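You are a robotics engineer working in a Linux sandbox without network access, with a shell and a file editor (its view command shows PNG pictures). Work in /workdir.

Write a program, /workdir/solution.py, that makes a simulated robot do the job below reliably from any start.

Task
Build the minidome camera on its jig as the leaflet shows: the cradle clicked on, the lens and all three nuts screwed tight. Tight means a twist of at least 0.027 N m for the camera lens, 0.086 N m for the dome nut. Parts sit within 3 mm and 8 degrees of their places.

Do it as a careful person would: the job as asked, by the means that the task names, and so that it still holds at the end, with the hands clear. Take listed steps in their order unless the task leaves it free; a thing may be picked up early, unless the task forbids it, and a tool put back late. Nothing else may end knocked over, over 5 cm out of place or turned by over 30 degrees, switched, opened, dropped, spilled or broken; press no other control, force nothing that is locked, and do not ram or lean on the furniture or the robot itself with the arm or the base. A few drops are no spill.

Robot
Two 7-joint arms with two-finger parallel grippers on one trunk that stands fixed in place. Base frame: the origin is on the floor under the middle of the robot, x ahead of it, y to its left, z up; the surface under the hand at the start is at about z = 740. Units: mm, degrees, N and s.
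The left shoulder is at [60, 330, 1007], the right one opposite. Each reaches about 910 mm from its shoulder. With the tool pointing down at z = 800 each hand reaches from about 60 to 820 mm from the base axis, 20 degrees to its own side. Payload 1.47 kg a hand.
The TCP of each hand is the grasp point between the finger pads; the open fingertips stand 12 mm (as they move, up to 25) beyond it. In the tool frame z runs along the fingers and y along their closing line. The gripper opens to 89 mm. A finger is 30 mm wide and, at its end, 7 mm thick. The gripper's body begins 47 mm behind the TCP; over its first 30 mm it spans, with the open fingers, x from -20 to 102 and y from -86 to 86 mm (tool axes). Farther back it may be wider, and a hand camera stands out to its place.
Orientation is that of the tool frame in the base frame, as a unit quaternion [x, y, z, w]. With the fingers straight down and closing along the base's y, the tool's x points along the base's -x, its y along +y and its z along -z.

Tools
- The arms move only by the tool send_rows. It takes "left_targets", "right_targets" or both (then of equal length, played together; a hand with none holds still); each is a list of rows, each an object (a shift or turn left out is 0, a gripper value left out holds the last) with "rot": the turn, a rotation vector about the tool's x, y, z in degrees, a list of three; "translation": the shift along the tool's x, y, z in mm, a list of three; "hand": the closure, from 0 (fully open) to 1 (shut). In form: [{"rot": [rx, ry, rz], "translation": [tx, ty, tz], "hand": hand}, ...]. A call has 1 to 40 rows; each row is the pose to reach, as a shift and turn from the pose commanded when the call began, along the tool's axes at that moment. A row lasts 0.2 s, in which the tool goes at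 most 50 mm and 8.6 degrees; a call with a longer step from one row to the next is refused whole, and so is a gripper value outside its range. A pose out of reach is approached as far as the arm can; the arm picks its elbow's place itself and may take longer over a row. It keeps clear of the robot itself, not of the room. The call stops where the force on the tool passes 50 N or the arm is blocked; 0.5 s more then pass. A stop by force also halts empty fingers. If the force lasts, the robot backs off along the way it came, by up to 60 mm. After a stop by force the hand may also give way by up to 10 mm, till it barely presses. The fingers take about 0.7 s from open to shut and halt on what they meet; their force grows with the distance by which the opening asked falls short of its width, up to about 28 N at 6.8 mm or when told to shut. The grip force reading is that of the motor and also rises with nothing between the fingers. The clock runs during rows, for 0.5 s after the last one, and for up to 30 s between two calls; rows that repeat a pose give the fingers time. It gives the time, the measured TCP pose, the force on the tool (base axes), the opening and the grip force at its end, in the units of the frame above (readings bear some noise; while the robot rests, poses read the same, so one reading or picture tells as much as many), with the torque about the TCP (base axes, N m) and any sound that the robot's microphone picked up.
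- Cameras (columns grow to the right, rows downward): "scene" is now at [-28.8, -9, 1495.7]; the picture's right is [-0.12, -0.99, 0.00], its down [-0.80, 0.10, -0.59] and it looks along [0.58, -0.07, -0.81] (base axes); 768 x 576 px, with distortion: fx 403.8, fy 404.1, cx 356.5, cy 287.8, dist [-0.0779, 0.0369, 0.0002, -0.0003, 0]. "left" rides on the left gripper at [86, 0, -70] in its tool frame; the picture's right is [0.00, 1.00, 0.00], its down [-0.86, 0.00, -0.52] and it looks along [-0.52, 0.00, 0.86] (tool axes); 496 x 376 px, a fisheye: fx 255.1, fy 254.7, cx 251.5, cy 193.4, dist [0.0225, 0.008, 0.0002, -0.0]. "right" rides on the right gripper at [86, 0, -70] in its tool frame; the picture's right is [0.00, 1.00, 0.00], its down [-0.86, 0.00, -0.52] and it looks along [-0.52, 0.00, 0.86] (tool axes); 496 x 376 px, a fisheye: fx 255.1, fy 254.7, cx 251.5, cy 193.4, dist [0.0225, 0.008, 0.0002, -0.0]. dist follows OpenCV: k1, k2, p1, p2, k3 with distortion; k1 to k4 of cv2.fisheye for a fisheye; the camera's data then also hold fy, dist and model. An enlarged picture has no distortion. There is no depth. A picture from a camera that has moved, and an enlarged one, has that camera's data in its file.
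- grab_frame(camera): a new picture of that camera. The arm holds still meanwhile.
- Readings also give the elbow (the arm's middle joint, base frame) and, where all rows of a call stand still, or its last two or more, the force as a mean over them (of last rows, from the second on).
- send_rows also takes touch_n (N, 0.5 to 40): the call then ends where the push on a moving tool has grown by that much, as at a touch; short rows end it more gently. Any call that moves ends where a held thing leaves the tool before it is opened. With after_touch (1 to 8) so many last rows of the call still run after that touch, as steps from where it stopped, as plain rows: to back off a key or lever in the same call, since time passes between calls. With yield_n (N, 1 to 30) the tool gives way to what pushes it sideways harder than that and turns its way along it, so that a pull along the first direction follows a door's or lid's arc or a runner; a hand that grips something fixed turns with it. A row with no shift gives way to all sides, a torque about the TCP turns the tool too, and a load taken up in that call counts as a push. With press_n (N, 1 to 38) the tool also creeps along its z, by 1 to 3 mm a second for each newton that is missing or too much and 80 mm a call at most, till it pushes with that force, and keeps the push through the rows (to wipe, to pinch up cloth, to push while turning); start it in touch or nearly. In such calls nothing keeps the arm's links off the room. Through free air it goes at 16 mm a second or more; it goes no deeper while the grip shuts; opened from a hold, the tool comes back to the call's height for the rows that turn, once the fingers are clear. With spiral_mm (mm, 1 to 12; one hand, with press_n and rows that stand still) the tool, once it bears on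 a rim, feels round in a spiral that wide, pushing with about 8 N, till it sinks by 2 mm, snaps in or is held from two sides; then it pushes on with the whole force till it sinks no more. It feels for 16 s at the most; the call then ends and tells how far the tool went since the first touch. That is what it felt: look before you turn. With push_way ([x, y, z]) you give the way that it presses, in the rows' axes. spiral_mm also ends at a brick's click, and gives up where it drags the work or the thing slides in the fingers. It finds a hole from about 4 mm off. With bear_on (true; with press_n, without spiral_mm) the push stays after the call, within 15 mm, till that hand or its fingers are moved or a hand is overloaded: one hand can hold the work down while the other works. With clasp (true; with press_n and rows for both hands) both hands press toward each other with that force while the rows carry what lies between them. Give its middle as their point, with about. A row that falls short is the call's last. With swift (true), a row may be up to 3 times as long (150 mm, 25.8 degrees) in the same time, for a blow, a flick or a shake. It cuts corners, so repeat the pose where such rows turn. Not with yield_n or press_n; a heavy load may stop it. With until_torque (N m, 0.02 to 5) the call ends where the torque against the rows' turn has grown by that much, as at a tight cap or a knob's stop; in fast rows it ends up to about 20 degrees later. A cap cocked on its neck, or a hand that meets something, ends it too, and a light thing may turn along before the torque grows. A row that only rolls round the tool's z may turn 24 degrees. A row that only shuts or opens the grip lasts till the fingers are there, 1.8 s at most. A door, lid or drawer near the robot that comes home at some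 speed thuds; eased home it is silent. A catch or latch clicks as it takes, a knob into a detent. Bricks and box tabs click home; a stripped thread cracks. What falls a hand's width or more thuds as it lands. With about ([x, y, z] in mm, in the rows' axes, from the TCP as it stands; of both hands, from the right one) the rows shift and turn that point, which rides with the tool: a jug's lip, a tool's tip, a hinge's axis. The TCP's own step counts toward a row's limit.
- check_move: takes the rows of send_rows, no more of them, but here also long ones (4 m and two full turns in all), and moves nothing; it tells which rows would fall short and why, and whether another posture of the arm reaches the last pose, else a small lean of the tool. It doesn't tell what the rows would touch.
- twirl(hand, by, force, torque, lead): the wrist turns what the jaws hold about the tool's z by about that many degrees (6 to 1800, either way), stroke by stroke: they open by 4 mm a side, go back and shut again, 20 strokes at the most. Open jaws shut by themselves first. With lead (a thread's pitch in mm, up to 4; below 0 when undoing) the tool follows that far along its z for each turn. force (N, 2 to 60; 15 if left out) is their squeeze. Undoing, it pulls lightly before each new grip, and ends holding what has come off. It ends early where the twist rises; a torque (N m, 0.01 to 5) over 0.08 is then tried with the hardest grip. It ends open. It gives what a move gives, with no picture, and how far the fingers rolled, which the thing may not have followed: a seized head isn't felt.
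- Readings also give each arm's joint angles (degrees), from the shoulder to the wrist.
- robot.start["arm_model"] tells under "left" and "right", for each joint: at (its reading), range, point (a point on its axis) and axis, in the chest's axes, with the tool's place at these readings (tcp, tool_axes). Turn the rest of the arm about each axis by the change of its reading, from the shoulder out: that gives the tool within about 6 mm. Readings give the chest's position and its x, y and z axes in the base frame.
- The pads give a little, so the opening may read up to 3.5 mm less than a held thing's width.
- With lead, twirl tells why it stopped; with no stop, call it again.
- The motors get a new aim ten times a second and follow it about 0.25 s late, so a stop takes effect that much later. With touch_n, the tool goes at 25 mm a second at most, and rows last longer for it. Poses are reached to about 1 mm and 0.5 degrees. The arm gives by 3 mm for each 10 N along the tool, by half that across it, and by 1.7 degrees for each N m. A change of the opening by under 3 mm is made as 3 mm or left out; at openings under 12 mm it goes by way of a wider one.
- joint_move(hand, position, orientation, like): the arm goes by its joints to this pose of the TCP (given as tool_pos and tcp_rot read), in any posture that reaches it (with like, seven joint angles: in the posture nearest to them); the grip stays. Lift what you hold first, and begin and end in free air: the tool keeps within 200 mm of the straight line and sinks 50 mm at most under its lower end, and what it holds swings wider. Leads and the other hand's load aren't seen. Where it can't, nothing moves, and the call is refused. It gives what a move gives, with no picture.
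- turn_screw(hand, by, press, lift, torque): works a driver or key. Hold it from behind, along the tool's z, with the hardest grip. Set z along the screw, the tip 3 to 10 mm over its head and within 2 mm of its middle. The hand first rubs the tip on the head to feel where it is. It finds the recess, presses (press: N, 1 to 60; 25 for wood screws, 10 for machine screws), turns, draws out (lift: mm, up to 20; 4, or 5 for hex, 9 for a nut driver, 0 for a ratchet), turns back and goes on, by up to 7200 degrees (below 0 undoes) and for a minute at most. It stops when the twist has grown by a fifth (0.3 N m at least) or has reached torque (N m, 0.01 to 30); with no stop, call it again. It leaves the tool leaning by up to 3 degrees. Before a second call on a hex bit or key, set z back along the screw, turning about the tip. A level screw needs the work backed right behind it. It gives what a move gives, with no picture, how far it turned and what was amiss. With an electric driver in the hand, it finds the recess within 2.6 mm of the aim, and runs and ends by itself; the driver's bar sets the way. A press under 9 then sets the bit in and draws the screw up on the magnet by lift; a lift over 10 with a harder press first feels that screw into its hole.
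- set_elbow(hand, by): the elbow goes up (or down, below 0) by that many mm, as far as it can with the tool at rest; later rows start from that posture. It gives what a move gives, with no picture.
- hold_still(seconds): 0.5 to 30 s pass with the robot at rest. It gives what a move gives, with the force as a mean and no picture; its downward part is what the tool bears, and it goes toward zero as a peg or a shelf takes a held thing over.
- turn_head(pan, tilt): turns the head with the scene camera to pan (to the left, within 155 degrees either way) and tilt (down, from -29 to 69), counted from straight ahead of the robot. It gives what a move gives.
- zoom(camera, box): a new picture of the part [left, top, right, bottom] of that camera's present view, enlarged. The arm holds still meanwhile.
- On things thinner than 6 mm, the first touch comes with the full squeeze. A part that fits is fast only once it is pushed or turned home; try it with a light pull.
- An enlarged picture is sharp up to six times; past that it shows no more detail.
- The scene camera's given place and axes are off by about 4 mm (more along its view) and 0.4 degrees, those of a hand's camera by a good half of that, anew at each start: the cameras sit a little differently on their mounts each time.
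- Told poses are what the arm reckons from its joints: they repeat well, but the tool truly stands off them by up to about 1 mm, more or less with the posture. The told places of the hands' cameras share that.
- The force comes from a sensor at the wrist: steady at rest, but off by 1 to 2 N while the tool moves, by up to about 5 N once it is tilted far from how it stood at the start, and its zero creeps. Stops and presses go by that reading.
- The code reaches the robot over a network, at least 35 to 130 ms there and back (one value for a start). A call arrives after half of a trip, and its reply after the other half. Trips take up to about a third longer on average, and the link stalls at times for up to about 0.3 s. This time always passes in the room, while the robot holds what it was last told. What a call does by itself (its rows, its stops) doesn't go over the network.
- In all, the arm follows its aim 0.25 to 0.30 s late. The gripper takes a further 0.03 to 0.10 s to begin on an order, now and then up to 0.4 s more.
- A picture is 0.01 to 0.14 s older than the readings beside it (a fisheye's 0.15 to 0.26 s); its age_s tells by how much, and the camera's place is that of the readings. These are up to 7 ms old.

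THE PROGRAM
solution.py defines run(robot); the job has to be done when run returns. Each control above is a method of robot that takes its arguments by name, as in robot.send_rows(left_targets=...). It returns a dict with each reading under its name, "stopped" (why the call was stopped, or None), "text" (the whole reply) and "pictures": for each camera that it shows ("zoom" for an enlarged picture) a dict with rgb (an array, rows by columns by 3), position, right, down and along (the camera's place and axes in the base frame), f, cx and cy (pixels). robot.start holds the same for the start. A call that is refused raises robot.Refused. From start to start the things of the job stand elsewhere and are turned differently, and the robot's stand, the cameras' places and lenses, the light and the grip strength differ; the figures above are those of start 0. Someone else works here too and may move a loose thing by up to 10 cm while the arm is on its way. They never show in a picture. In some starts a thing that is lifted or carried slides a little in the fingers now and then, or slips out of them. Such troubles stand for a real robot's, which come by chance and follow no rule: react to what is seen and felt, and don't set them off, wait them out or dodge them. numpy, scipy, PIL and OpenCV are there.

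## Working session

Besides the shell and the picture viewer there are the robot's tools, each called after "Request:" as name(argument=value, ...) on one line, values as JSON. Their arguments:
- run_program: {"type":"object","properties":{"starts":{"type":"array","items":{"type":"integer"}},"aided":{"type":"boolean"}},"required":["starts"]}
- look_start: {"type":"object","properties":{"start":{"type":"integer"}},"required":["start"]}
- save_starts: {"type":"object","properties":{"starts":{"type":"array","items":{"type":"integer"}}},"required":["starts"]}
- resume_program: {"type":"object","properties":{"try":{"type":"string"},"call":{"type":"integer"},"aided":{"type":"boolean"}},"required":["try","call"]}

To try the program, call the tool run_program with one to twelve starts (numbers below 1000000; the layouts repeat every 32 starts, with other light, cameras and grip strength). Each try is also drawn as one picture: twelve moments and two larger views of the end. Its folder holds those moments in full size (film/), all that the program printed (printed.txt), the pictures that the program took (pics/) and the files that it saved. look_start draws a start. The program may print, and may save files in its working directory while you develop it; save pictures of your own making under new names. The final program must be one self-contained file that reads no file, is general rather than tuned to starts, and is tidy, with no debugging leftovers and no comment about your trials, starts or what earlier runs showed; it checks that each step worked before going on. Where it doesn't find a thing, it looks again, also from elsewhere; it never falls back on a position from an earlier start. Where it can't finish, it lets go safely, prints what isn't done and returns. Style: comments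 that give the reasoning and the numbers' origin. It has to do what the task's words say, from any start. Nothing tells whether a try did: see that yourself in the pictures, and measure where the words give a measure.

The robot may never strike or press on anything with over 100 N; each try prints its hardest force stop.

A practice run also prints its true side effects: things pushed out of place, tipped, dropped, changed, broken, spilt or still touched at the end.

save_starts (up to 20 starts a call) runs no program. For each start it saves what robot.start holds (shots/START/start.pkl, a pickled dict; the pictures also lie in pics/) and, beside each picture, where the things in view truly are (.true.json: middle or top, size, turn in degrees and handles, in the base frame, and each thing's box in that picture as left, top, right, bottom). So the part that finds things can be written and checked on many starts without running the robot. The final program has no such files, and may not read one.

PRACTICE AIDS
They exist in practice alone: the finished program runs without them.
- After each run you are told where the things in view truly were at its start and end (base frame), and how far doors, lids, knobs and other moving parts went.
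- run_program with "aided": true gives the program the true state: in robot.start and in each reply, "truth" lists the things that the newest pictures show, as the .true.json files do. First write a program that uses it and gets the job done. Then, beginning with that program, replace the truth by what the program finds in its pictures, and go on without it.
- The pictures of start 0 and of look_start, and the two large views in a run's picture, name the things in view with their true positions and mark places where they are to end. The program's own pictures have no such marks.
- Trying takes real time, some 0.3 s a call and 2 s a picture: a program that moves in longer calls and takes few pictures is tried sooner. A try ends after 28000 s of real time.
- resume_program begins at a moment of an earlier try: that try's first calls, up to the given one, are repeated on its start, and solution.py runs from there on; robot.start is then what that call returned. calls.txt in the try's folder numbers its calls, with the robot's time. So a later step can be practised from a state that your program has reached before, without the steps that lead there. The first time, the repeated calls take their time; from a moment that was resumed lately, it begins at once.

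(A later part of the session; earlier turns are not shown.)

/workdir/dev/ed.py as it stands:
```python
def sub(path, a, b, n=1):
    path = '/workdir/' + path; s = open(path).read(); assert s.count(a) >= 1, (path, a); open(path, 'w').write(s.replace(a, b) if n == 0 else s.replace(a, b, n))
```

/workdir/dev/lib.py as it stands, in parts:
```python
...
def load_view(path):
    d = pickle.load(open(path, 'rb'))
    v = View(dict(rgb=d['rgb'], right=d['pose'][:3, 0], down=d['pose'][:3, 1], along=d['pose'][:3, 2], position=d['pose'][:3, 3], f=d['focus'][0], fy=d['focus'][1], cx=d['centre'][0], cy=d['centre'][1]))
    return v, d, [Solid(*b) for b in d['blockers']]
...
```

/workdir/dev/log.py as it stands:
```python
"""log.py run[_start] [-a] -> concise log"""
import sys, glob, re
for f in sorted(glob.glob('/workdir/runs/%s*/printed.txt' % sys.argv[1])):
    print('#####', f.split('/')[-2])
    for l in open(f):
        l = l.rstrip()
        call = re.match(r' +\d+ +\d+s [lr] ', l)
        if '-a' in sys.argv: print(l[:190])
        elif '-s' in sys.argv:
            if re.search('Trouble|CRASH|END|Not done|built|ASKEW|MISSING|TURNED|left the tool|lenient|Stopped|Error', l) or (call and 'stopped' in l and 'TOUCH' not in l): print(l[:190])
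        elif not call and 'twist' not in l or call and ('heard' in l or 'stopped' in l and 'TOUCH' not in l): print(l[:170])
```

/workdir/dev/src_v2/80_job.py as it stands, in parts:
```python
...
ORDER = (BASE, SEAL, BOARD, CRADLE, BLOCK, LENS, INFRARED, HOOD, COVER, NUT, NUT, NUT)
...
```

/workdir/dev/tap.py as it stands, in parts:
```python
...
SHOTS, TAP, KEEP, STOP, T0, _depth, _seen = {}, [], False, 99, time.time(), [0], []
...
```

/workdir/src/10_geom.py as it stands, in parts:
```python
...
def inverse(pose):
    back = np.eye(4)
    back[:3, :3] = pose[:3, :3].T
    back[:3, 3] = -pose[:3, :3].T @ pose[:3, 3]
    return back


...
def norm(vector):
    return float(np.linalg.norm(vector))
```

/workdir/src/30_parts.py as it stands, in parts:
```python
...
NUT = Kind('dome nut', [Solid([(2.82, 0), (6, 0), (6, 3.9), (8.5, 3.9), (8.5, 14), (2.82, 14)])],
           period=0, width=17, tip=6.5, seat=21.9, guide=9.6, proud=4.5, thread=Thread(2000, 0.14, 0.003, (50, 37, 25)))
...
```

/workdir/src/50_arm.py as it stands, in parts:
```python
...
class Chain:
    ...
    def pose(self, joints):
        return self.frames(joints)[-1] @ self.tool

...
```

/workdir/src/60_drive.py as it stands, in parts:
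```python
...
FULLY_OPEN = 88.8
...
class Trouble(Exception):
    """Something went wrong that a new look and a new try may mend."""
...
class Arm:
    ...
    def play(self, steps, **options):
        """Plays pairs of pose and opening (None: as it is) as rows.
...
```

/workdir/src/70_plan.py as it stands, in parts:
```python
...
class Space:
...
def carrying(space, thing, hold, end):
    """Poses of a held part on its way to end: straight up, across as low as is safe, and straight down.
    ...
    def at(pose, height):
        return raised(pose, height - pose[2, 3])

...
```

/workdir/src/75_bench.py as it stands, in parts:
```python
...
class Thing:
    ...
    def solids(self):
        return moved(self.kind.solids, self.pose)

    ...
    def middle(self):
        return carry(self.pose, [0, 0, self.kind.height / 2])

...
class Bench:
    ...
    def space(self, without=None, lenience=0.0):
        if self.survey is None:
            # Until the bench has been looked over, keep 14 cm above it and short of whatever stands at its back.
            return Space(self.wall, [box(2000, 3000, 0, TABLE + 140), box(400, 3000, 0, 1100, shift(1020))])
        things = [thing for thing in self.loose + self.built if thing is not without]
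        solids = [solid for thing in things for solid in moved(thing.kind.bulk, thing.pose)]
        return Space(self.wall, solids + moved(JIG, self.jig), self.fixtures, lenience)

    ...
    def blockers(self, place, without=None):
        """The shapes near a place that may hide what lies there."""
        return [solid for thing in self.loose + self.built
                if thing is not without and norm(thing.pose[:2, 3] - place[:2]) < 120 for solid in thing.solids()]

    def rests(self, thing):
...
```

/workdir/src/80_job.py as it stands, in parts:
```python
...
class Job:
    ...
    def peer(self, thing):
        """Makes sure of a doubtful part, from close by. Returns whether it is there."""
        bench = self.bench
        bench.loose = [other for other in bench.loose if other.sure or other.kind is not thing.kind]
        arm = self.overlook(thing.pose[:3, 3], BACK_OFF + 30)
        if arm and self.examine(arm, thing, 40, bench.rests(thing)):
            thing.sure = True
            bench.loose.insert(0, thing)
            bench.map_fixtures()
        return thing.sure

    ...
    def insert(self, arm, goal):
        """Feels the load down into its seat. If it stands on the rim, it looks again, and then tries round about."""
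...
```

```bash
cd /workdir; grep -nE "stock|see (18|19|20)[0-9]" runs/037_start1/printed.txt | cut -c1-220 | head -20; cat > /tmp/t2.py <<'E'
__file__='/workdir/dev/lib.py'
exec(open('/workdir/dev/lib.py').read())
v,d,bl=load_view('/workdir/runs/037_start1/v207_cradle.pkl')
for b in bl: print(b.at[:3,3], b.profile.max(axis=0))
E
python3 /tmp/t2.py
```

```text
10:   stock base(393,86) cover(663,-209) ring(750,153) board(622,215) ir(790,-149) nut(777,-363) nut(506,-362) nut(579,-406) cradle(563,258) block(530,337) hood(493,-311) lens(671,107)  wall -484
124:   stock base(393,86) cover(663,-209) ring(750,153) board(622,215) ir(790,-149) nut(579,-406) nut(506,-362) nut(470,-240) lens(671,107) cradle?(490,-295) block?(393,203) hood?(977,-490)  wall -484
189:   stock cover(663,-209) ir(790,-149) nut(579,-406) nut(506,-362) nut(470,-240) lens(671,107) cradle?(490,-295) block?(393,204) hood?(977,-490)  wall -484
192:      see 183 cradle loose MISSING [ 490.14 -295.2   740.  ] moved [0. 0. 0. 0.] | L 0.19 z-4.3 F 0.17 z-3.2 l2.5 S 0.23 z+0.5 l13.4 S 0.22 z-0.1 l24.1 S 0.28 z+22.2 l88.3 S 0.27 z+12.6 l172.7 | 3.4s
196:      see 187 cradle loose MISSING [393.02 202.52 740.  ] moved [0. 0. 0. 0.] | L 0.33 z-7.5 F 0.33 z-9.0 l3.3 S 0.28 z-6.0 l5.8 S 0.38 z+15.0 l25.9 S 0.52 z+17.5 l87.1 S 0.37 z+15.8 l174.2 | 3.6s
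205:      see 198 cradle loose MISSING [391.71 206.2  740.  ] moved [0. 0. 0. 0.] | L 0.27 z+1.0 F 0.27 z+3.0 l2.1 S 0.34 z-5.5 l9.8 S 0.33 z+5.3 l18.7 S 0.51 z+17.9 l88.1 S 0.34 z+27.8 l178.5 | 3.5s
210:      see 204 cradle loose ok ASKEW 92.3 [409.78 189.98 767.89] moved [17.39 -8.32 27.89 -7.16] | L 0.31 z-3.9 F 0.31 z-5.2 l2.7 S 0.36 z+7.8 l6.7 S 0.42 z+12.7 l24.7 S 0.55 z+24.3 l92.3 S 0.38 z+12.3 l175.7 | 3.5s
214:      see 207 cradle loose ok ASKEW 84.0 [401.35 194.35 753.77] moved [ -8.43   4.37 -14.11  -0.06] | L 0.41 z-4.8 F 0.45 z-5.3 l0.7 S 0.45 z-20.6 l97.2 S 0.43 z-18.8 l78.1 S 0.67 z-13.9 l8.3 S 0.49 z+0.1 l90.3 | 2.8
240:   stock cover(663,-209) ir(790,-149) nut(579,-406) nut(506,-362) nut(470,-240) cradle(447,162) lens(671,107) block?(496,-299) hood?(977,-491)  wall -484
276:   stock cover(663,-209) ir(790,-149) nut(579,-406) nut(506,-362) nut(470,-240) lens(671,107) block?(515,-22) hood?(493,-298)  wall -484
300:   stock cover(663,-209) ir(790,-149) nut(579,-406) nut(506,-362) nut(470,-240) block(489,-31) lens(671,107) hood?(499,-302)  wall -484
516:   stock cover(663,-209) nut(579,-406) nut(506,-362) nut(470,-240) hood?(499,-302)  wall -484
539:   stock cover(663,-209) nut(579,-406) nut(506,-362) nut(470,-240) hood?(545,-285)  wall -484
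562:   stock cover(663,-209) nut(579,-406) nut(506,-362) nut(470,-240) hood?(546,-284)  wall -484
592:   stock cover(663,-209) nut(579,-406) nut(506,-362) nut(470,-240) hood?(546,-283)  wall -484
615:   stock cover(663,-209) nut(579,-406) nut(506,-362) nut(470,-240) hood?(545,-283)  wall -484
638:   stock cover(663,-209) nut(579,-406) nut(506,-362) nut(470,-240) hood?(538,-279)  wall -484
661:   stock cover(663,-209) nut(579,-406) nut(506,-362) nut(470,-240) hood?(535,-278)  wall -484
684:   stock cover(663,-209) nut(579,-406) nut(506,-362) nut(470,-240) hood?(539,-279)  wall -484
707:   stock cover(663,-209) nut(579,-406) nut(506,-362) nut(470,-240) hood?(546,-283)  wall -484
[397.33 238.92 881.52] [3.4  2.05]
[397.4  238.85 881.13] [4.3  7.05]
[364.22 210.56 881.59] [3.4  2.05]
[364.29 210.48 881.2 ] [4.3  7.05]
[380.3 225.3 884.3] [ 28. -47.]
[404.75 246.25 884.25] [ 3.25 14.94]
[355.85 204.35 884.35] [ 3.25 14.94]
[409.76 250.54 884.24] [ 12.   -15.06]
[350.84 200.06 884.36] [ 12.   -15.06]
[392.55 203.52 740.  ] [12.  14.9]
[392.55 203.52 740.  ] [ 2.5 15.2]
[392.55 203.52 740.  ] [ 8.48 19.9 ]
```

```bash
cd /workdir; python3 - <<'E'
import sys; sys.path.insert(0,'dev')
from ed import sub
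sub('src/75_bench.py','''        return [solid for thing in self.loose + self.built
                if thing is not without and norm(thing.pose[:2, 3] - place[:2]) < 120 for solid in thing.solids()]
''','''        near = [thing for thing in self.loose + self.built if norm(thing.pose[:2, 3] - place[:2]) < 120]
        return [solid for thing in near if thing.sure and thing is not without for solid in thing.solids()]
''')
sub('src/80_job.py','''            thing.sure = True
            bench.loose.insert(0, thing)
''','''            thing.sure = True
            bench.loose = [thing] + [other for other in bench.loose
                                     if other.sure or norm(other.middle() - thing.middle()) > 20]
''')
E
cat > /tmp/tail_drop.py <<'E'
KEEP = True
NOSCREW = True
# practice only: lets the load go at a random moment of a carry, as a slip would
import random
DROP, _dropped = 0.7, {}
_bring = Job.bring
def bring(self, arm, end):
    thing = arm.load; n = _dropped.get(thing.kind.name, 0)
    if not _dropped: random.seed(int(TAP[0].start['right_tool_pos'][0] * 10) + SEED); _dropped['x'] = 1
    if n < (3 if thing.kind is NUT else 1) and thing.kind in DROPPED and random.random() < DROP:
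        _dropped[thing.kind.name] = n + 1
        way = carrying(self.bench.space(thing), thing, inverse(thing.held), end)
        k = random.randint(2, len(way)); w = arm.opening
        poses = [p @ inverse(thing.held) for p in way[:k]]
        print('   DROP', thing.kind.name, 'at', way[k - 1][:3, 3], k, len(way))
        try: arm.play([(p, None) for p in poses[:-1]] + [(poses[-1], min(thing.kind.width + 5, FULLY_OPEN))] * 4 + [(poses[-1], 0)])
        finally: thing.pose = arm.tool @ thing.held
        raise Trouble('dropped on purpose')
    return _bring(self, arm, end)
Job.bring = bring
SEED, DROPPED = 0, ORDER
E
python3 dev/build.py dev/tap.py /tmp/tail_fast.py; sed -i "s/'Trouble|CRASH/'DROP|Trouble|CRASH/" dev/log.py
```

```text
2121 lines
```

Request:
run_program(starts=[1,2,3,4,6,7])

```text
start 1: the program ran to its end; ended at 515 s after 361 calls; force stops 0; side effects: none; picture: runs/040_start1/film.png
truly, at the start (base frame, mm): dome base middle [396.0, 86.0, 756.0], turned -75.0 degrees; blue sealing ring middle [748.0, 151.0, 754.0], turned -90.0 degrees; camera board middle [621.0, 213.0, 746.0], turned 15.0 degrees; sensor block middle [529.0, 334.0, 750.0], turned -146.0 degrees; infrared ring middle [788.0, -149.0, 744.0], turned -62.0 degrees; lens hood middle [493.0, -310.0, 745.0], turned 61.0 degrees; dome cover middle [673.0, -210.0, 768.0], turned -100.0 degrees; sensor cradle middle [562.0, 255.0, 749.0], turned 90.0 degrees; camera lens middle [668.0, 105.0, 749.0], turned 149.0 degrees; dome nut middle [776.0, -362.0, 747.0], turned 165.0 degrees; dome nut middle [506.0, -361.0, 747.0], turned 90.0 degrees; dome nut middle [579.0, -405.0, 747.0], turned -21.0 degrees
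truly, at the end (base frame, mm): dome base middle [651.0, -39.0, 768.0], turned -90.0 degrees; blue sealing ring middle [649.0, -40.0, 766.0], turned -90.0 degrees; camera board middle [649.0, -39.0, 770.0], turned -91.0 degrees; sensor block middle [649.0, -39.0, 788.0], turned 179.0 degrees; infrared ring middle [650.0, -39.0, 797.0], turned -60.0 degrees; lens hood middle [650.0, -38.0, 807.0], turned 91.0 degrees; dome cover middle [660.0, -40.0, 796.0], turned -90.0 degrees; sensor cradle middle [649.0, -39.0, 776.0], turned 89.0 degrees; camera lens middle [649.0, -39.0, 803.0], turned 133.0 degrees; dome nut middle [703.0, -40.0, 786.0], turned 141.0 degrees; dome nut middle [622.0, 8.0, 786.0], turned -175.0 degrees; dome nut middle [622.0, -86.0, 786.0], turned -45.0 degrees
0.02  0.    0.  ] | L 0.89 z+0.5 F 0.91 z+0.5 l0.6 | 0.1s
  344   492s r 4 rows  -> [578.8, -406.0, 787.3] F[-0.2, -0.5, 0.5] Tz0.010 w31.2/0 
      see 345 nut loose ok [ 578.96 -405.33  740.  ] moved [-0.04  0.59  0.    0.  ] | L 0.90 z+0.8 F 0.89 z+0.8 l0.4 | 0.1s
  346   493s r 1 rows  -> [578.9, -405.6, 782.6] F[0.0, -0.7, 0.2] Tz0.010 w31.2/0 
  347   494s r 4 rows {'touch_n': 6} -> [579.2, -405.0, 771.8] F[-0.3, -0.3, 0.3] Tz0.020 w31.2/0 
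  348   496s r 3 rows hand 1.00  -> [579.2, -405.0, 771.8] F[-0.2, -0.5, 0.4] Tz0.020 w16.8/26 
  349   500s r 15 rows  -> [622.9, -86.4, 829.8] F[-0.2, -0.3, 0.0] Tz0.020 w16.8/26 
      see 350 nut held ok [622.61 -86.89 798.  ] moved [-0.01 -0.14  0.    0.  ] | L 0.81 z+0.8 F 0.80 z+0.6 l0.2 | 0.1s
      sight 350 closed [648.84 -39.81 752.  ] moved [-0.75  0.19  0.01] rise 3.09 sup 0.56
  351   503s r 3 rows  -> [621.7, -86.2, 818.6] F[-0.4, -0.7, -0.1] Tz0.010 w16.8/26 
  352   505s r 11 rows {'touch_n': 4.0} -> [621.5, -85.9, 810.2] F[-0.8, -0.4, 0.7] Tz0.010 w16.8/25 stopped in row 8 (right hand): TOUCH
  353   506s r 6 rows {'touch_n': 4.0} -> [621.5, -85.9, 810.2] F[-0.6, -0.4, 0.6] Tz0.010 w16.8/26 stopped in row 2 (right hand): TOUCH
      lowered to 4.5
  354   508s r 5 rows  -> [621.4, -85.8, 810.2] F[-3.1, -0.9, 1.5] Tz0.030 w16.8/26 
  355   509s r 1 rows hand 0.65  -> [622.4, -85.8, 810.1] F[-0.1, -0.6, 0.4] Tz0.010 w30.8/0 
  356   510s r 4 rows  -> [621.9, -86.6, 832.1] F[-0.5, -0.7, 0.3] Tz0.010 w30.8/0 
      see 357 nut set ok [620.81 -85.94 778.4 ] moved [-0.82  0.51  0.    0.  ] | L 0.87 z+0.7 F 0.85 z+0.6 l0.4 | 0.2s
  358   511s r 1 rows  -> [622.0, -86.4, 865.0] F[-0.2, -0.7, 0.1] Tz0.010 w30.8/0 
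== screw nut False after call 358 t 511 real 659
== screw nut True after call 358 t 511 real 659
== screw nut True after call 358 t 511 real 659
== screw nut True after call 358 t 511 real 659
== screw nut True after call 358 t 511 real 659
== screw nut True after call 358 t 511 real 659
== screw nut True after call 358 t 511 real 659
== screw nut True after call 358 t 511 real 659
== screw nut True after call 358 t 511 real 659
== screw nut True after call 358 t 511 real 659
  359   512s r 1 rows hand 0.59  -> [622.0, -86.4, 865.5] F[-0.1, -0.7, 0.1] Tz0.020 w36.8/0 
  360   514s r joint_move  dq 2 -> [487.1, -219.2, 1061.5] F[-0.5, -1.1, 0.4] Tz-0.040 w36.8/0 
  361   515s r joint_move  dq 1 -> [350.0, -304.7, 1180.7] F[-0.3, -0.3, 0.2] Tz0.010 w36.8/0 
The camera is built.
END t 515 real 663

start 2: the program ran to its end; ended at 501 s after 303 calls; force stops 0; side effects: none; picture: runs/040_start2/film.png
truly, at the start (base frame, mm): dome base middle [613.0, 140.0, 756.0], turned -105.0 degrees; blue sealing ring middle [748.0, 151.0, 754.0], turned -90.0 degrees; camera board middle [649.0, 291.0, 746.0], turned -125.0 degrees; sensor block middle [410.0, -2.0, 750.0], turned 89.0 degrees; infrared ring middle [484.0, -208.0, 744.0], turned -78.0 degrees; lens hood middle [459.0, -21.0, 745.0], turned -96.0 degrees; dome cover middle [735.0, -265.0, 768.0], turned 50.0 degrees; sensor cradle middle [777.0, 10.0, 749.0], turned 45.0 degrees; camera lens middle [510.0, 138.0, 749.0], turned -172.0 degrees; dome nut middle [501.0, -130.0, 747.0], turned -13.0 degrees; dome nut middle [764.0, -47.0, 747.0], turned -26.0 degrees; dome nut middle [537.0, -248.0, 747.0], turned 145.0 degrees
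truly, at the end (base frame, mm): dome base middle [649.0, -39.0, 768.0], turned -90.0 degrees; blue sealing ring middle [647.0, -40.0, 766.0], turned -91.0 degrees; camera board middle [647.0, -39.0, 770.0], turned -90.0 degrees; sensor block middle [410.0, -2.0, 750.0], turned 89.0 degrees; infrared ring middle [484.0, -208.0, 744.0], turned -78.0 degrees; lens hood middle [459.0, -21.0, 745.0], turned -96.0 degrees; dome cover middle [735.0, -265.0, 768.0], turned 50.0 degrees; sensor cradle middle [647.0, -39.0, 776.0], turned 0.0 degrees; camera lens middle [510.0, 138.0, 749.0], turned -172.0 degrees; dome nut middle [501.0, -130.0, 747.0], turned -13.0 degrees; dome nut middle [764.0, -47.0, 747.0], turned -26.0 degrees; dome nut middle [537.0, -248.0, 747.0], turned 145.0 degrees
0, 1.0]} -> [647.9, -39.5, 810.3] F[1.0, -0.4, 1.3] Tz0.000 w21.1/0 stopped in row 4 (right hand): the held thing left the tool; the commanded pose is now the measured one
Trouble: stopped in row 4 (right hand): the held thing left the tool; the commanded pose is now the measured one
  289   476s r 1 rows hand 0.69  -> [647.8, -39.5, 810.2] F[1.2, -0.1, 0.6] Tz-0.010 w27.2/0 
  290   478s r 2 rows  -> [648.0, -39.8, 864.4] F[1.2, 0.1, 0.9] Tz-0.010 w27.2/0 
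   stance right tilt 0 swing 0 yaw -180 [26. 42. -0. 72.  0. 67. 26.]
  291   480s r joint_move  dq 0 -> [647.1, -39.9, 879.6] F[0.9, -0.4, 0.2] Tz-0.010 w27.2/0 
  292   482s r 4 rows hand 0.76  -> [647.6, -39.7, 834.3] F[1.1, -0.3, 0.3] Tz0.000 w21.1/0 
      see 293 cradle set ok [648.48 -39.86 767.3 ] moved [ 0.94 -0.11  0.   -0.56] | L 0.69 z-1.1 F 0.69 z-1.0 l0.1 S 0.69 z-1.0 l0.1 | 1.3s
  294   484s r 1 rows  -> [648.5, -39.7, 816.7] F[1.4, -0.2, 0.9] Tz-0.010 w21.1/0 
  295   486s r 6 rows {'touch_n': 3} -> [648.5, -39.7, 810.2] F[0.9, -0.4, 1.6] Tz-0.010 w21.1/0 stopped in row 6 (right hand): TOUCH
  296   487s r 2 rows {'touch_n': 3} -> [648.6, -39.7, 810.2] F[0.9, -0.5, 1.5] Tz0.000 w21.1/0 stopped in row 2 (right hand): TOUCH
  297   490s r 10 rows {'press_n': 26, 'yield_n': 2, 'push_way': [0.0, -0.0, 1.0]} -> [649.8, -38.3, 809.5] F[0.0, -0.8, 25.0] Tz0.000 w22.4/2 
  298   492s r 10 rows {'press_n': 35, 'yield_n': 2, 'push_way': [0.0, -0.0, 1.0]} -> [649.9, -38.4, 809.2] F[0.0, -0.6, 35.0] Tz-0.010 w23.7/5 
  299   495s r 7 rows {'press_n': 14, 'yield_n': 1, 'push_way': [0.0, -0.0, 1.0]} -> [648.4, -39.3, 809.8] F[1.6, -0.1, 15.1] Tz-0.010 w21.6/0 
  300   496s r 7 rows {'press_n': 2, 'yield_n': 1, 'push_way': [0.0, -0.0, 1.0]} -> [646.8, -40.3, 810.1] F[0.8, -0.4, 0.6] Tz-0.010 w21.1/0 stopped in row 4 (right hand): the held thing left the tool; the commanded pose is now the measured one
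Trouble: stopped in row 4 (right hand): the held thing left the tool; the commanded pose is now the measured one
Stopped: no further way to try
  301   497s r 1 rows hand 0.69  -> [646.8, -40.3, 810.1] F[0.9, -0.5, 0.5] Tz-0.010 w27.2/0 
  302   498s r 2 rows  -> [646.5, -40.1, 865.8] F[1.3, -0.4, 0.7] Tz-0.010 w27.2/0 
  303   501s r joint_move  dq 1 -> [349.8, -304.6, 1180.3] F[1.0, -0.6, 0.5] Tz-0.010 w27.2/0 
Not done: the sensor cradle, the sensor block, the camera lens, the infrared ring, the lens hood, the dome cover, the dome nut, the dome nut, the dome nut, tightening the nuts
END t 501 real 631

start 3: the program ran to its end; ended at 561 s after 395 calls; force stops 0; side effects: none; picture: runs/040_start3/film.png
truly, at the start (base frame, mm): dome base middle [533.0, 124.0, 756.0], turned -172.0 degrees; blue sealing ring middle [749.0, 54.0, 754.0], turned -90.0 degrees; camera board middle [727.0, 242.0, 746.0], turned -41.0 degrees; sensor block middle [498.0, 243.0, 750.0], turned 104.0 degrees; infrared ring middle [568.0, -350.0, 744.0], turned -137.0 degrees; lens hood middle [488.0, -488.0, 745.0], turned -18.0 degrees; dome cover middle [739.0, -337.0, 768.0], turned -2.0 degrees; sensor cradle middle [635.0, 92.0, 749.0], turned -57.0 degrees; camera lens middle [559.0, -491.0, 749.0], turned 4.0 degrees; dome nut middle [525.0, -179.0, 747.0], turned 168.0 degrees; dome nut middle [427.0, -387.0, 747.0], turned -61.0 degrees; dome nut middle [643.0, -346.0, 747.0], turned 151.0 degrees
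truly, at the end (base frame, mm): dome base middle [651.0, -138.0, 768.0], turned -90.0 degrees; blue sealing ring middle [649.0, -138.0, 766.0], turned -80.0 degrees; camera board middle [649.0, -138.0, 770.0], turned -92.0 degrees; sensor block middle [649.0, -138.0, 788.0], turned 87.0 degrees; infrared ring middle [649.0, -138.0, 797.0], turned -119.0 degrees; lens hood middle [649.0, -138.0, 807.0], turned 30.0 degrees; dome cover middle [644.0, -129.0, 796.0], turned 31.0 degrees; sensor cradle middle [649.0, -138.0, 776.0], turned -92.0 degrees; camera lens middle [649.0, -138.0, 803.0], turned 1.0 degrees; dome nut middle [622.0, -185.0, 786.0], turned -177.0 degrees; dome nut middle [622.0, -92.0, 786.0], turned -130.0 degrees; dome nut middle [703.0, -138.0, 786.0], turned 125.0 degrees
ws  -> [624.6, -185.6, 818.5] F[0.7, -0.2, 0.1] Tz0.000 w16.8/26 
  379   540s r 11 rows {'touch_n': 4.0} -> [625.0, -185.5, 815.2] F[0.9, -0.3, 0.2] Tz0.000 w16.8/25 stopped in row 6 (right hand): TOUCH
  380   541s r 9 rows {'touch_n': 4.0} -> [625.3, -185.4, 815.2] F[0.9, -0.2, 0.3] Tz0.000 w16.8/26 stopped in row 4 (right hand): TOUCH
      lowered to 9.4
  381   542s r 3 rows  -> [624.6, -185.4, 818.6] F[0.7, -0.3, -0.1] Tz0.010 w16.8/26 
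  382   543s r 1 rows  -> [623.2, -185.1, 818.2] F[0.7, -0.1, -0.1] Tz0.010 w16.8/25 
  383   545s r 11 rows {'touch_n': 4.0} -> [623.2, -184.9, 814.5] F[0.6, -0.2, 0.0] Tz0.010 w16.8/26 stopped in row 6 (right hand): TOUCH
  384   546s r 9 rows {'touch_n': 4.0} -> [623.3, -184.7, 814.2] F[0.9, -0.3, -0.1] Tz0.010 w16.8/26 stopped in row 3 (right hand): TOUCH
      lowered to 8.4
  385   547s r 3 rows  -> [623.4, -184.6, 818.4] F[1.0, -0.3, -0.3] Tz0.010 w16.8/26 
  386   548s r 1 rows  -> [621.8, -186.1, 818.1] F[1.0, -0.4, -0.1] Tz0.010 w16.8/26 
  387   550s r 11 rows {'touch_n': 4.0} -> [622.0, -185.8, 810.6] F[0.6, -0.4, 0.3] Tz0.010 w16.5/26 stopped in row 7 (right hand): TOUCH
  388   551s r 6 rows {'touch_n': 4.0} -> [622.0, -185.8, 810.6] F[0.9, -0.5, 0.4] Tz0.010 w16.5/25 stopped in row 3 (right hand): TOUCH
      lowered to 4.8
  389   553s r 5 rows  -> [622.0, -185.8, 810.5] F[-2.1, -0.5, 1.0] Tz0.020 w16.5/25 
  390   554s r 1 rows hand 0.65  -> [622.8, -185.8, 809.7] F[0.8, -0.4, 0.2] Tz0.000 w30.4/0 
  391   556s r 4 rows  -> [622.5, -185.5, 832.4] F[0.8, -0.4, 0.3] Tz0.000 w30.4/0 
      see 392 nut set ok [ 621.61 -186.13  778.4 ] moved [-0.15  0.09  0.    0.  ] | L 0.71 z+0.5 F 0.72 z+0.5 l0.2 S 0.74 z+0.5 l0.2 | 1.1s
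  393   558s r 1 rows  -> [621.8, -186.0, 863.7] F[0.4, -0.6, -0.6] Tz0.000 w30.4/0 
== screw nut False after call 393 t 558 real 721
== screw nut True after call 393 t 558 real 721
== screw nut True after call 393 t 558 real 721
== screw nut True after call 393 t 558 real 721
== screw nut True after call 393 t 558 real 721
== screw nut True after call 393 t 558 real 721
== screw nut True after call 393 t 558 real 721
== screw nut True after call 393 t 558 real 721
== screw nut True after call 393 t 558 real 721
== screw nut True after call 393 t 558 real 721
  394   559s r 1 rows hand 0.59  -> [622.7, -185.7, 864.8] F[0.7, -0.3, -0.1] Tz0.010 w36.5/0 
  395   561s r joint_move  dq 1 -> [350.4, -304.9, 1180.2] F[0.8, -0.2, -0.4] Tz0.000 w36.5/0 
The camera is built.
END t 561 real 723

start 4: the program ran to its end; ended at 589 s after 418 calls; force stops 0; side effects: none; picture: runs/040_start4/film.png
truly, at the start (base frame, mm): dome base middle [468.0, 176.0, 756.0], turned 24.0 degrees; blue sealing ring middle [748.0, 151.0, 754.0], turned -90.0 degrees; camera board middle [601.0, 299.0, 746.0], turned 20.0 degrees; sensor block middle [712.0, 318.0, 750.0], turned 134.0 degrees; infrared ring middle [583.0, -279.0, 744.0], turned 165.0 degrees; lens hood middle [597.0, -203.0, 745.0], turned -90.0 degrees; dome cover middle [734.0, -204.0, 768.0], turned 42.0 degrees; sensor cradle middle [788.0, 45.0, 749.0], turned -40.0 degrees; camera lens middle [471.0, -197.0, 749.0], turned 25.0 degrees; dome nut middle [715.0, -323.0, 747.0], turned 37.0 degrees; dome nut middle [820.0, -315.0, 747.0], turned -156.0 degrees; dome nut middle [608.0, -160.0, 747.0], turned -93.0 degrees
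truly, at the end (base frame, mm): dome base middle [650.0, -38.0, 768.0], turned -90.0 degrees; blue sealing ring middle [648.0, -39.0, 766.0], turned -90.0 degrees; camera board middle [649.0, -37.0, 770.0], turned -90.0 degrees; sensor block middle [649.0, -37.0, 788.0], turned 90.0 degrees; infrared ring middle [649.0, -36.0, 797.0], turned 180.0 degrees; lens hood middle [649.0, -37.0, 807.0], turned -87.0 degrees; dome cover middle [643.0, -28.0, 796.0], turned 30.0 degrees; sensor cradle middle [649.0, -37.0, 776.0], turned -90.0 degrees; camera lens middle [649.0, -37.0, 803.0], turned 40.0 degrees; dome nut middle [621.0, -85.0, 786.0], turned 71.0 degrees; dome nut middle [702.0, -38.0, 786.0], turned -178.0 degrees; dome nut middle [621.0, 9.0, 786.0], turned 167.0 degrees
3.1, 871.5] F[0.0, 0.4, -0.3] Tz0.010 w30.4/0 
      see 401 nut loose ok [ 713.14 -322.93  740.  ] moved [-2.64  0.23  0.    0.  ] | L 0.92 z+1.1 F 0.91 z+0.8 l0.7 | 0.1s
  402   567s r 4 rows  -> [712.9, -322.7, 786.2] F[0.6, 0.0, -0.5] Tz0.000 w30.4/0 
      see 403 nut loose ok [ 713.36 -323.12  740.  ] moved [ 0.22 -0.2   0.    0.  ] | L 0.88 z+0.6 F 0.88 z+0.4 l0.4 | 0.1s
  404   568s r 1 rows  -> [713.1, -322.6, 781.7] F[0.5, 0.1, -0.1] Tz0.010 w30.4/0 
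  405   570s r 4 rows {'touch_n': 6} -> [713.2, -322.7, 771.0] F[0.3, 0.4, -0.5] Tz0.010 w30.4/0 
  406   572s r 3 rows hand 1.00  -> [713.2, -322.8, 771.0] F[0.5, 0.4, -0.3] Tz0.010 w16.0/27 
  407   575s r 13 rows  -> [620.7, -83.2, 828.4] F[-0.1, 0.3, -0.6] Tz0.010 w16.0/27 
      see 408 nut held ok [620.81 -82.94 797.4 ] moved [0.14 0.12 0.   0.  ] | L 0.88 z+0.7 F 0.88 z+0.6 l0.4 | 0.1s
      sight 408 closed [647.51 -38.32 752.  ] moved [-0.47 -1.64 -0.42] rise 1.10 sup 0.51
  409   577s r 3 rows  -> [619.6, -85.5, 817.7] F[0.3, 0.4, -0.2] Tz0.010 w16.0/27 
  410   579s r 11 rows {'touch_n': 4.0} -> [620.2, -85.8, 809.6] F[0.2, 0.1, -0.3] Tz0.010 w16.0/27 stopped in row 8 (right hand): TOUCH
  411   580s r 6 rows {'touch_n': 4.0} -> [620.2, -85.8, 809.6] F[0.1, 0.0, 0.0] Tz0.000 w16.0/27 stopped in row 3 (right hand): TOUCH
      lowered to 4.7
  412   582s r 5 rows  -> [619.8, -85.4, 809.6] F[0.3, -0.5, 0.0] Tz0.010 w16.0/27 
  413   583s r 1 rows hand 0.65  -> [619.7, -85.1, 808.5] F[0.2, 0.4, -0.2] Tz0.010 w31.5/0 
  414   584s r 4 rows  -> [620.0, -85.0, 831.6] F[0.4, 0.1, -0.5] Tz0.000 w31.5/0 
      see 415 nut set ok [619.74 -85.45 778.4 ] moved [-0.54 -0.5   0.    0.  ] | L 0.80 z+0.6 F 0.76 z+0.4 l0.5 | 0.2s
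  416   586s r 1 rows  -> [620.2, -84.8, 865.3] F[0.2, 0.4, -0.3] Tz0.010 w31.5/0 
== screw nut False after call 416 t 586 real 771
== screw nut True after call 416 t 586 real 771
== screw nut True after call 416 t 586 real 771
== screw nut True after call 416 t 586 real 771
== screw nut True after call 416 t 586 real 771
== screw nut True after call 416 t 586 real 771
== screw nut True after call 416 t 586 real 771
== screw nut True after call 416 t 586 real 771
== screw nut True after call 416 t 586 real 771
== screw nut True after call 416 t 586 real 771
  417   587s r 1 rows hand 0.58  -> [620.1, -84.8, 865.0] F[0.2, 0.5, -0.2] Tz0.020 w37.6/0 
  418   589s r joint_move  dq 1 -> [349.9, -305.3, 1179.9] F[0.4, 0.4, -0.4] Tz0.020 w37.6/0 
The camera is built.
END t 589 real 773

start 6: the program ran to its end; ended at 514 s after 362 calls; force stops 0; side effects: none; picture: runs/040_start6/film.png
truly, at the start (base frame, mm): dome base middle [560.0, 166.0, 756.0], turned -116.0 degrees; blue sealing ring middle [748.0, 151.0, 754.0], turned -90.0 degrees; camera board middle [498.0, 400.0, 746.0], turned 37.0 degrees; sensor block middle [346.0, 238.0, 750.0], turned -8.0 degrees; infrared ring middle [428.0, -38.0, 744.0], turned -78.0 degrees; lens hood middle [740.0, -408.0, 745.0], turned -11.0 degrees; dome cover middle [711.0, -201.0, 768.0], turned 166.0 degrees; sensor cradle middle [766.0, -62.0, 749.0], turned 95.0 degrees; camera lens middle [575.0, -239.0, 749.0], turned 60.0 degrees; dome nut middle [771.0, -323.0, 747.0], turned -145.0 degrees; dome nut middle [538.0, -298.0, 747.0], turned -86.0 degrees; dome nut middle [588.0, -428.0, 747.0], turned -105.0 degrees; yellow network plug middle [661.0, 426.0, 746.0], turned -90.0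 degrees; green power plug middle [660.0, 491.0, 746.0], turned -90.0 degrees; green power lead middle [579.0, 569.0, 743.0]; leaflet middle [949.0, -40.0, 873.0], turned -91.0 degrees
truly, at the end (base frame, mm): dome base middle [650.0, -38.0, 768.0], turned -90.0 degrees; blue sealing ring middle [648.0, -39.0, 766.0], turned -90.0 degrees; camera board middle [648.0, -38.0, 770.0], turned -92.0 degrees; sensor block middle [648.0, -38.0, 788.0], turned -93.0 degrees; infrared ring middle [649.0, -38.0, 797.0], turned -89.0 degrees; lens hood middle [648.0, -38.0, 807.0], turned -11.0 degrees; dome cover middle [644.0, -47.0, 796.0], turned 150.0 degrees; sensor cradle middle [648.0, -38.0, 776.0], turned 88.0 degrees; camera lens middle [648.0, -38.0, 803.0], turned 71.0 degrees; dome nut middle [702.0, -38.0, 786.0], turned -170.0 degrees; dome nut middle [621.0, -85.0, 786.0], turned -48.0 degrees; dome nut middle [621.0, 9.0, 786.0], turned -70.0 degrees
0.2, 0.8, -0.3] Tz-0.010 w16.7/22 
  345   492s r 1 rows  -> [622.8, -84.8, 818.4] F[0.0, 0.8, -0.3] Tz0.000 w16.7/21 
  346   494s r 11 rows {'touch_n': 4.0} -> [623.2, -84.6, 814.7] F[0.0, 0.8, 0.2] Tz0.010 w16.7/21 stopped in row 6 (right hand): TOUCH
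  347   495s r 9 rows {'touch_n': 4.0} -> [623.5, -84.4, 814.7] F[0.1, 1.0, 0.4] Tz0.010 w16.7/22 stopped in row 4 (right hand): TOUCH
      lowered to 9.2
  348   496s r 3 rows  -> [623.2, -84.6, 817.6] F[0.2, 0.9, -0.5] Tz0.000 w16.7/21 
  349   497s r 1 rows  -> [622.0, -83.5, 818.3] F[0.2, 0.9, 0.2] Tz0.000 w16.7/22 
  350   498s r 11 rows {'touch_n': 4.0} -> [621.8, -83.5, 813.7] F[0.1, 1.0, -0.1] Tz0.000 w16.7/22 stopped in row 6 (right hand): TOUCH
  351   500s r 8 rows {'touch_n': 4.0} -> [622.1, -83.5, 813.7] F[0.2, 1.0, 0.0] Tz0.010 w16.7/22 stopped in row 4 (right hand): TOUCH
      lowered to 8.2
  352   501s r 3 rows  -> [622.0, -83.6, 818.5] F[0.2, 1.2, 0.1] Tz0.000 w16.7/22 
  353   502s r 1 rows  -> [620.7, -84.7, 818.5] F[0.3, 1.2, 0.0] Tz0.000 w16.7/22 
  354   504s r 11 rows {'touch_n': 4.0} -> [620.8, -85.3, 809.9] F[0.3, 0.9, 0.4] Tz0.000 w16.7/22 stopped in row 9 (right hand): TOUCH
  355   505s r 6 rows {'touch_n': 4.0} -> [620.8, -85.3, 809.9] F[0.5, 1.2, 0.2] Tz0.000 w16.7/22 stopped in row 3 (right hand): TOUCH
      lowered to 4.4
  356   507s r 5 rows  -> [620.7, -85.1, 809.8] F[-0.2, 1.5, -0.2] Tz-0.010 w16.7/22 
  357   508s r 1 rows hand 0.65  -> [620.3, -85.2, 808.8] F[-0.1, 0.7, 0.0] Tz0.010 w30.8/0 
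  358   509s r 4 rows  -> [620.7, -84.9, 831.9] F[0.3, 0.6, -0.1] Tz0.000 w30.8/0 
      see 359 nut set ok [620.06 -85.55 778.4 ] moved [-0.31 -0.09  0.    0.  ] | L 0.85 z+0.6 F 0.83 z+0.6 l0.2 | 0.3s
  360   511s r 1 rows  -> [620.7, -85.1, 865.3] F[0.3, 0.7, 0.2] Tz0.010 w30.8/0 
== screw nut False after call 360 t 511 real 639
== screw nut True after call 360 t 511 real 639
== screw nut True after call 360 t 511 real 639
== screw nut True after call 360 t 511 real 639
== screw nut True after call 360 t 511 real 639
== screw nut True after call 360 t 511 real 639
== screw nut True after call 360 t 511 real 639
== screw nut True after call 360 t 511 real 639
== screw nut True after call 360 t 511 real 639
== screw nut True after call 360 t 511 real 639
  361   512s r 1 rows hand 0.59  -> [620.7, -85.1, 865.4] F[0.3, 0.9, 0.1] Tz0.010 w36.7/0 
  362   514s r joint_move  dq 1 -> [349.8, -305.3, 1180.0] F[0.5, 1.2, -0.3] Tz0.000 w36.7/0 
The camera is built.
END t 514 real 642

start 7: the program ran to its end; ended at 516 s after 355 calls; force stops 0; side effects: none; picture: runs/040_start7/film.png
truly, at the start (base frame, mm): dome base middle [612.0, 276.0, 756.0], turned -171.0 degrees; blue sealing ring middle [748.0, 151.0, 754.0], turned -90.0 degrees; camera board middle [657.0, 143.0, 746.0], turned -162.0 degrees; sensor block middle [510.0, 16.0, 750.0], turned -171.0 degrees; infrared ring middle [716.0, -371.0, 744.0], turned -55.0 degrees; lens hood middle [609.0, -427.0, 745.0], turned -142.0 degrees; dome cover middle [562.0, -304.0, 768.0], turned 161.0 degrees; sensor cradle middle [786.0, 363.0, 749.0], turned -117.0 degrees; camera lens middle [746.0, -39.0, 749.0], turned 49.0 degrees; dome nut middle [634.0, -159.0, 747.0], turned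 99.0 degrees; dome nut middle [439.0, -316.0, 747.0], turned -79.0 degrees; dome nut middle [776.0, -100.0, 747.0], turned 46.0 degrees; drying sachet carton middle [878.0, -414.0, 757.0], turned -152.0 degrees; yellow network plug middle [662.0, 426.0, 746.0], turned -90.0 degrees
truly, at the end (base frame, mm): dome base middle [651.0, -39.0, 768.0], turned -90.0 degrees; blue sealing ring middle [648.0, -40.0, 766.0], turned -90.0 degrees; camera board middle [649.0, -39.0, 770.0], turned -92.0 degrees; sensor block middle [649.0, -39.0, 788.0], turned 177.0 degrees; infrared ring middle [650.0, -39.0, 797.0], turned -30.0 degrees; lens hood middle [648.0, -39.0, 807.0], turned -141.0 degrees; dome cover middle [644.0, -49.0, 796.0], turned 150.0 degrees; sensor cradle middle [649.0, -39.0, 776.0], turned 178.0 degrees; camera lens middle [649.0, -39.0, 803.0], turned -11.0 degrees; dome nut middle [622.0, -86.0, 786.0], turned 118.0 degrees; dome nut middle [703.0, -39.0, 786.0], turned -100.0 degrees; dome nut middle [622.0, 8.0, 786.0], turned -50.0 degrees
[0.6, -0.9, 0.7] Tz-0.010 w31.7/0 
      see 338 nut loose ok [ 632.59 -160.53  740.  ] moved [-0.23  0.38  0.    0.  ] | L 0.89 z+0.6 F 0.87 z+0.5 l0.5 | 0.1s
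  339   494s r 4 rows  -> [632.2, -160.9, 786.9] F[0.7, -0.5, 0.6] Tz-0.010 w31.7/0 
      see 340 nut loose ok [ 632.44 -160.49  740.  ] moved [-0.14  0.04  0.    0.  ] | L 0.87 z+0.3 F 0.87 z+0.2 l0.2 | 0.1s
  341   495s r 1 rows  -> [632.7, -160.8, 781.9] F[0.6, -0.6, 0.5] Tz0.000 w31.7/0 
  342   496s r 4 rows {'touch_n': 6} -> [632.3, -160.9, 771.2] F[0.7, -0.4, 0.7] Tz-0.010 w31.7/0 
  343   499s r 3 rows hand 1.00  -> [632.3, -160.9, 771.3] F[0.8, -0.4, 0.8] Tz-0.010 w16.8/26 
  344   502s r 11 rows  -> [621.3, -86.9, 828.4] F[0.4, -0.7, 0.8] Tz-0.010 w16.8/25 
      see 345 nut held ok [621.41 -86.64 797.1 ] moved [ 0.08 -0.07  0.    0.  ] | L 0.79 z+0.0 F 0.76 z-0.1 l0.2 | 0.1s
      sight 345 closed [648.96 -40.75 752.  ] moved [ 0.15 -0.35  0.11] rise 0.54 sup 0.51
  346   504s r 3 rows  -> [621.3, -87.6, 817.0] F[0.4, -0.7, 0.4] Tz0.000 w16.8/26 
  347   506s r 11 rows {'touch_n': 4.0} -> [620.9, -87.5, 809.7] F[0.2, -0.5, 0.7] Tz-0.010 w16.8/25 stopped in row 8 (right hand): TOUCH
  348   507s r 6 rows {'touch_n': 4.0} -> [620.9, -87.5, 809.7] F[0.3, -0.5, 0.7] Tz0.000 w16.8/25 stopped in row 2 (right hand): TOUCH
      lowered to 4.5
  349   509s r 5 rows  -> [620.7, -87.3, 809.7] F[-2.4, -0.8, 1.4] Tz0.000 w16.8/25 
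  350   510s r 1 rows hand 0.65  -> [621.7, -87.6, 808.6] F[0.4, -0.8, 0.6] Tz0.000 w30.7/0 
  351   511s r 4 rows  -> [621.3, -87.1, 831.5] F[0.6, -0.9, 0.8] Tz-0.020 w30.7/0 
      see 352 nut set ok [620.68 -86.99 778.4 ] moved [-1.07  0.41  0.    0.  ] | L 0.81 z-0.1 F 0.81 z-0.2 l0.2 | 0.2s
  353   513s r 1 rows  -> [621.5, -86.9, 865.6] F[0.7, -0.7, 0.8] Tz0.000 w30.7/0 
== screw nut False after call 353 t 513 real 662
== screw nut True after call 353 t 513 real 662
== screw nut True after call 353 t 513 real 662
== screw nut True after call 353 t 513 real 662
== screw nut True after call 353 t 513 real 662
== screw nut True after call 353 t 513 real 662
== screw nut True after call 353 t 513 real 662
== screw nut True after call 353 t 513 real 662
== screw nut True after call 353 t 513 real 662
== screw nut True after call 353 t 513 real 662
  354   514s r 1 rows hand 0.59  -> [621.1, -87.0, 864.8] F[0.8, -0.6, 0.7] Tz0.000 w36.8/0 
  355   516s r joint_move  dq 1 -> [350.1, -305.1, 1180.1] F[0.5, -0.4, 0.7] Tz-0.010 w36.8/0 
The camera is built.
END t 516 real 664
```

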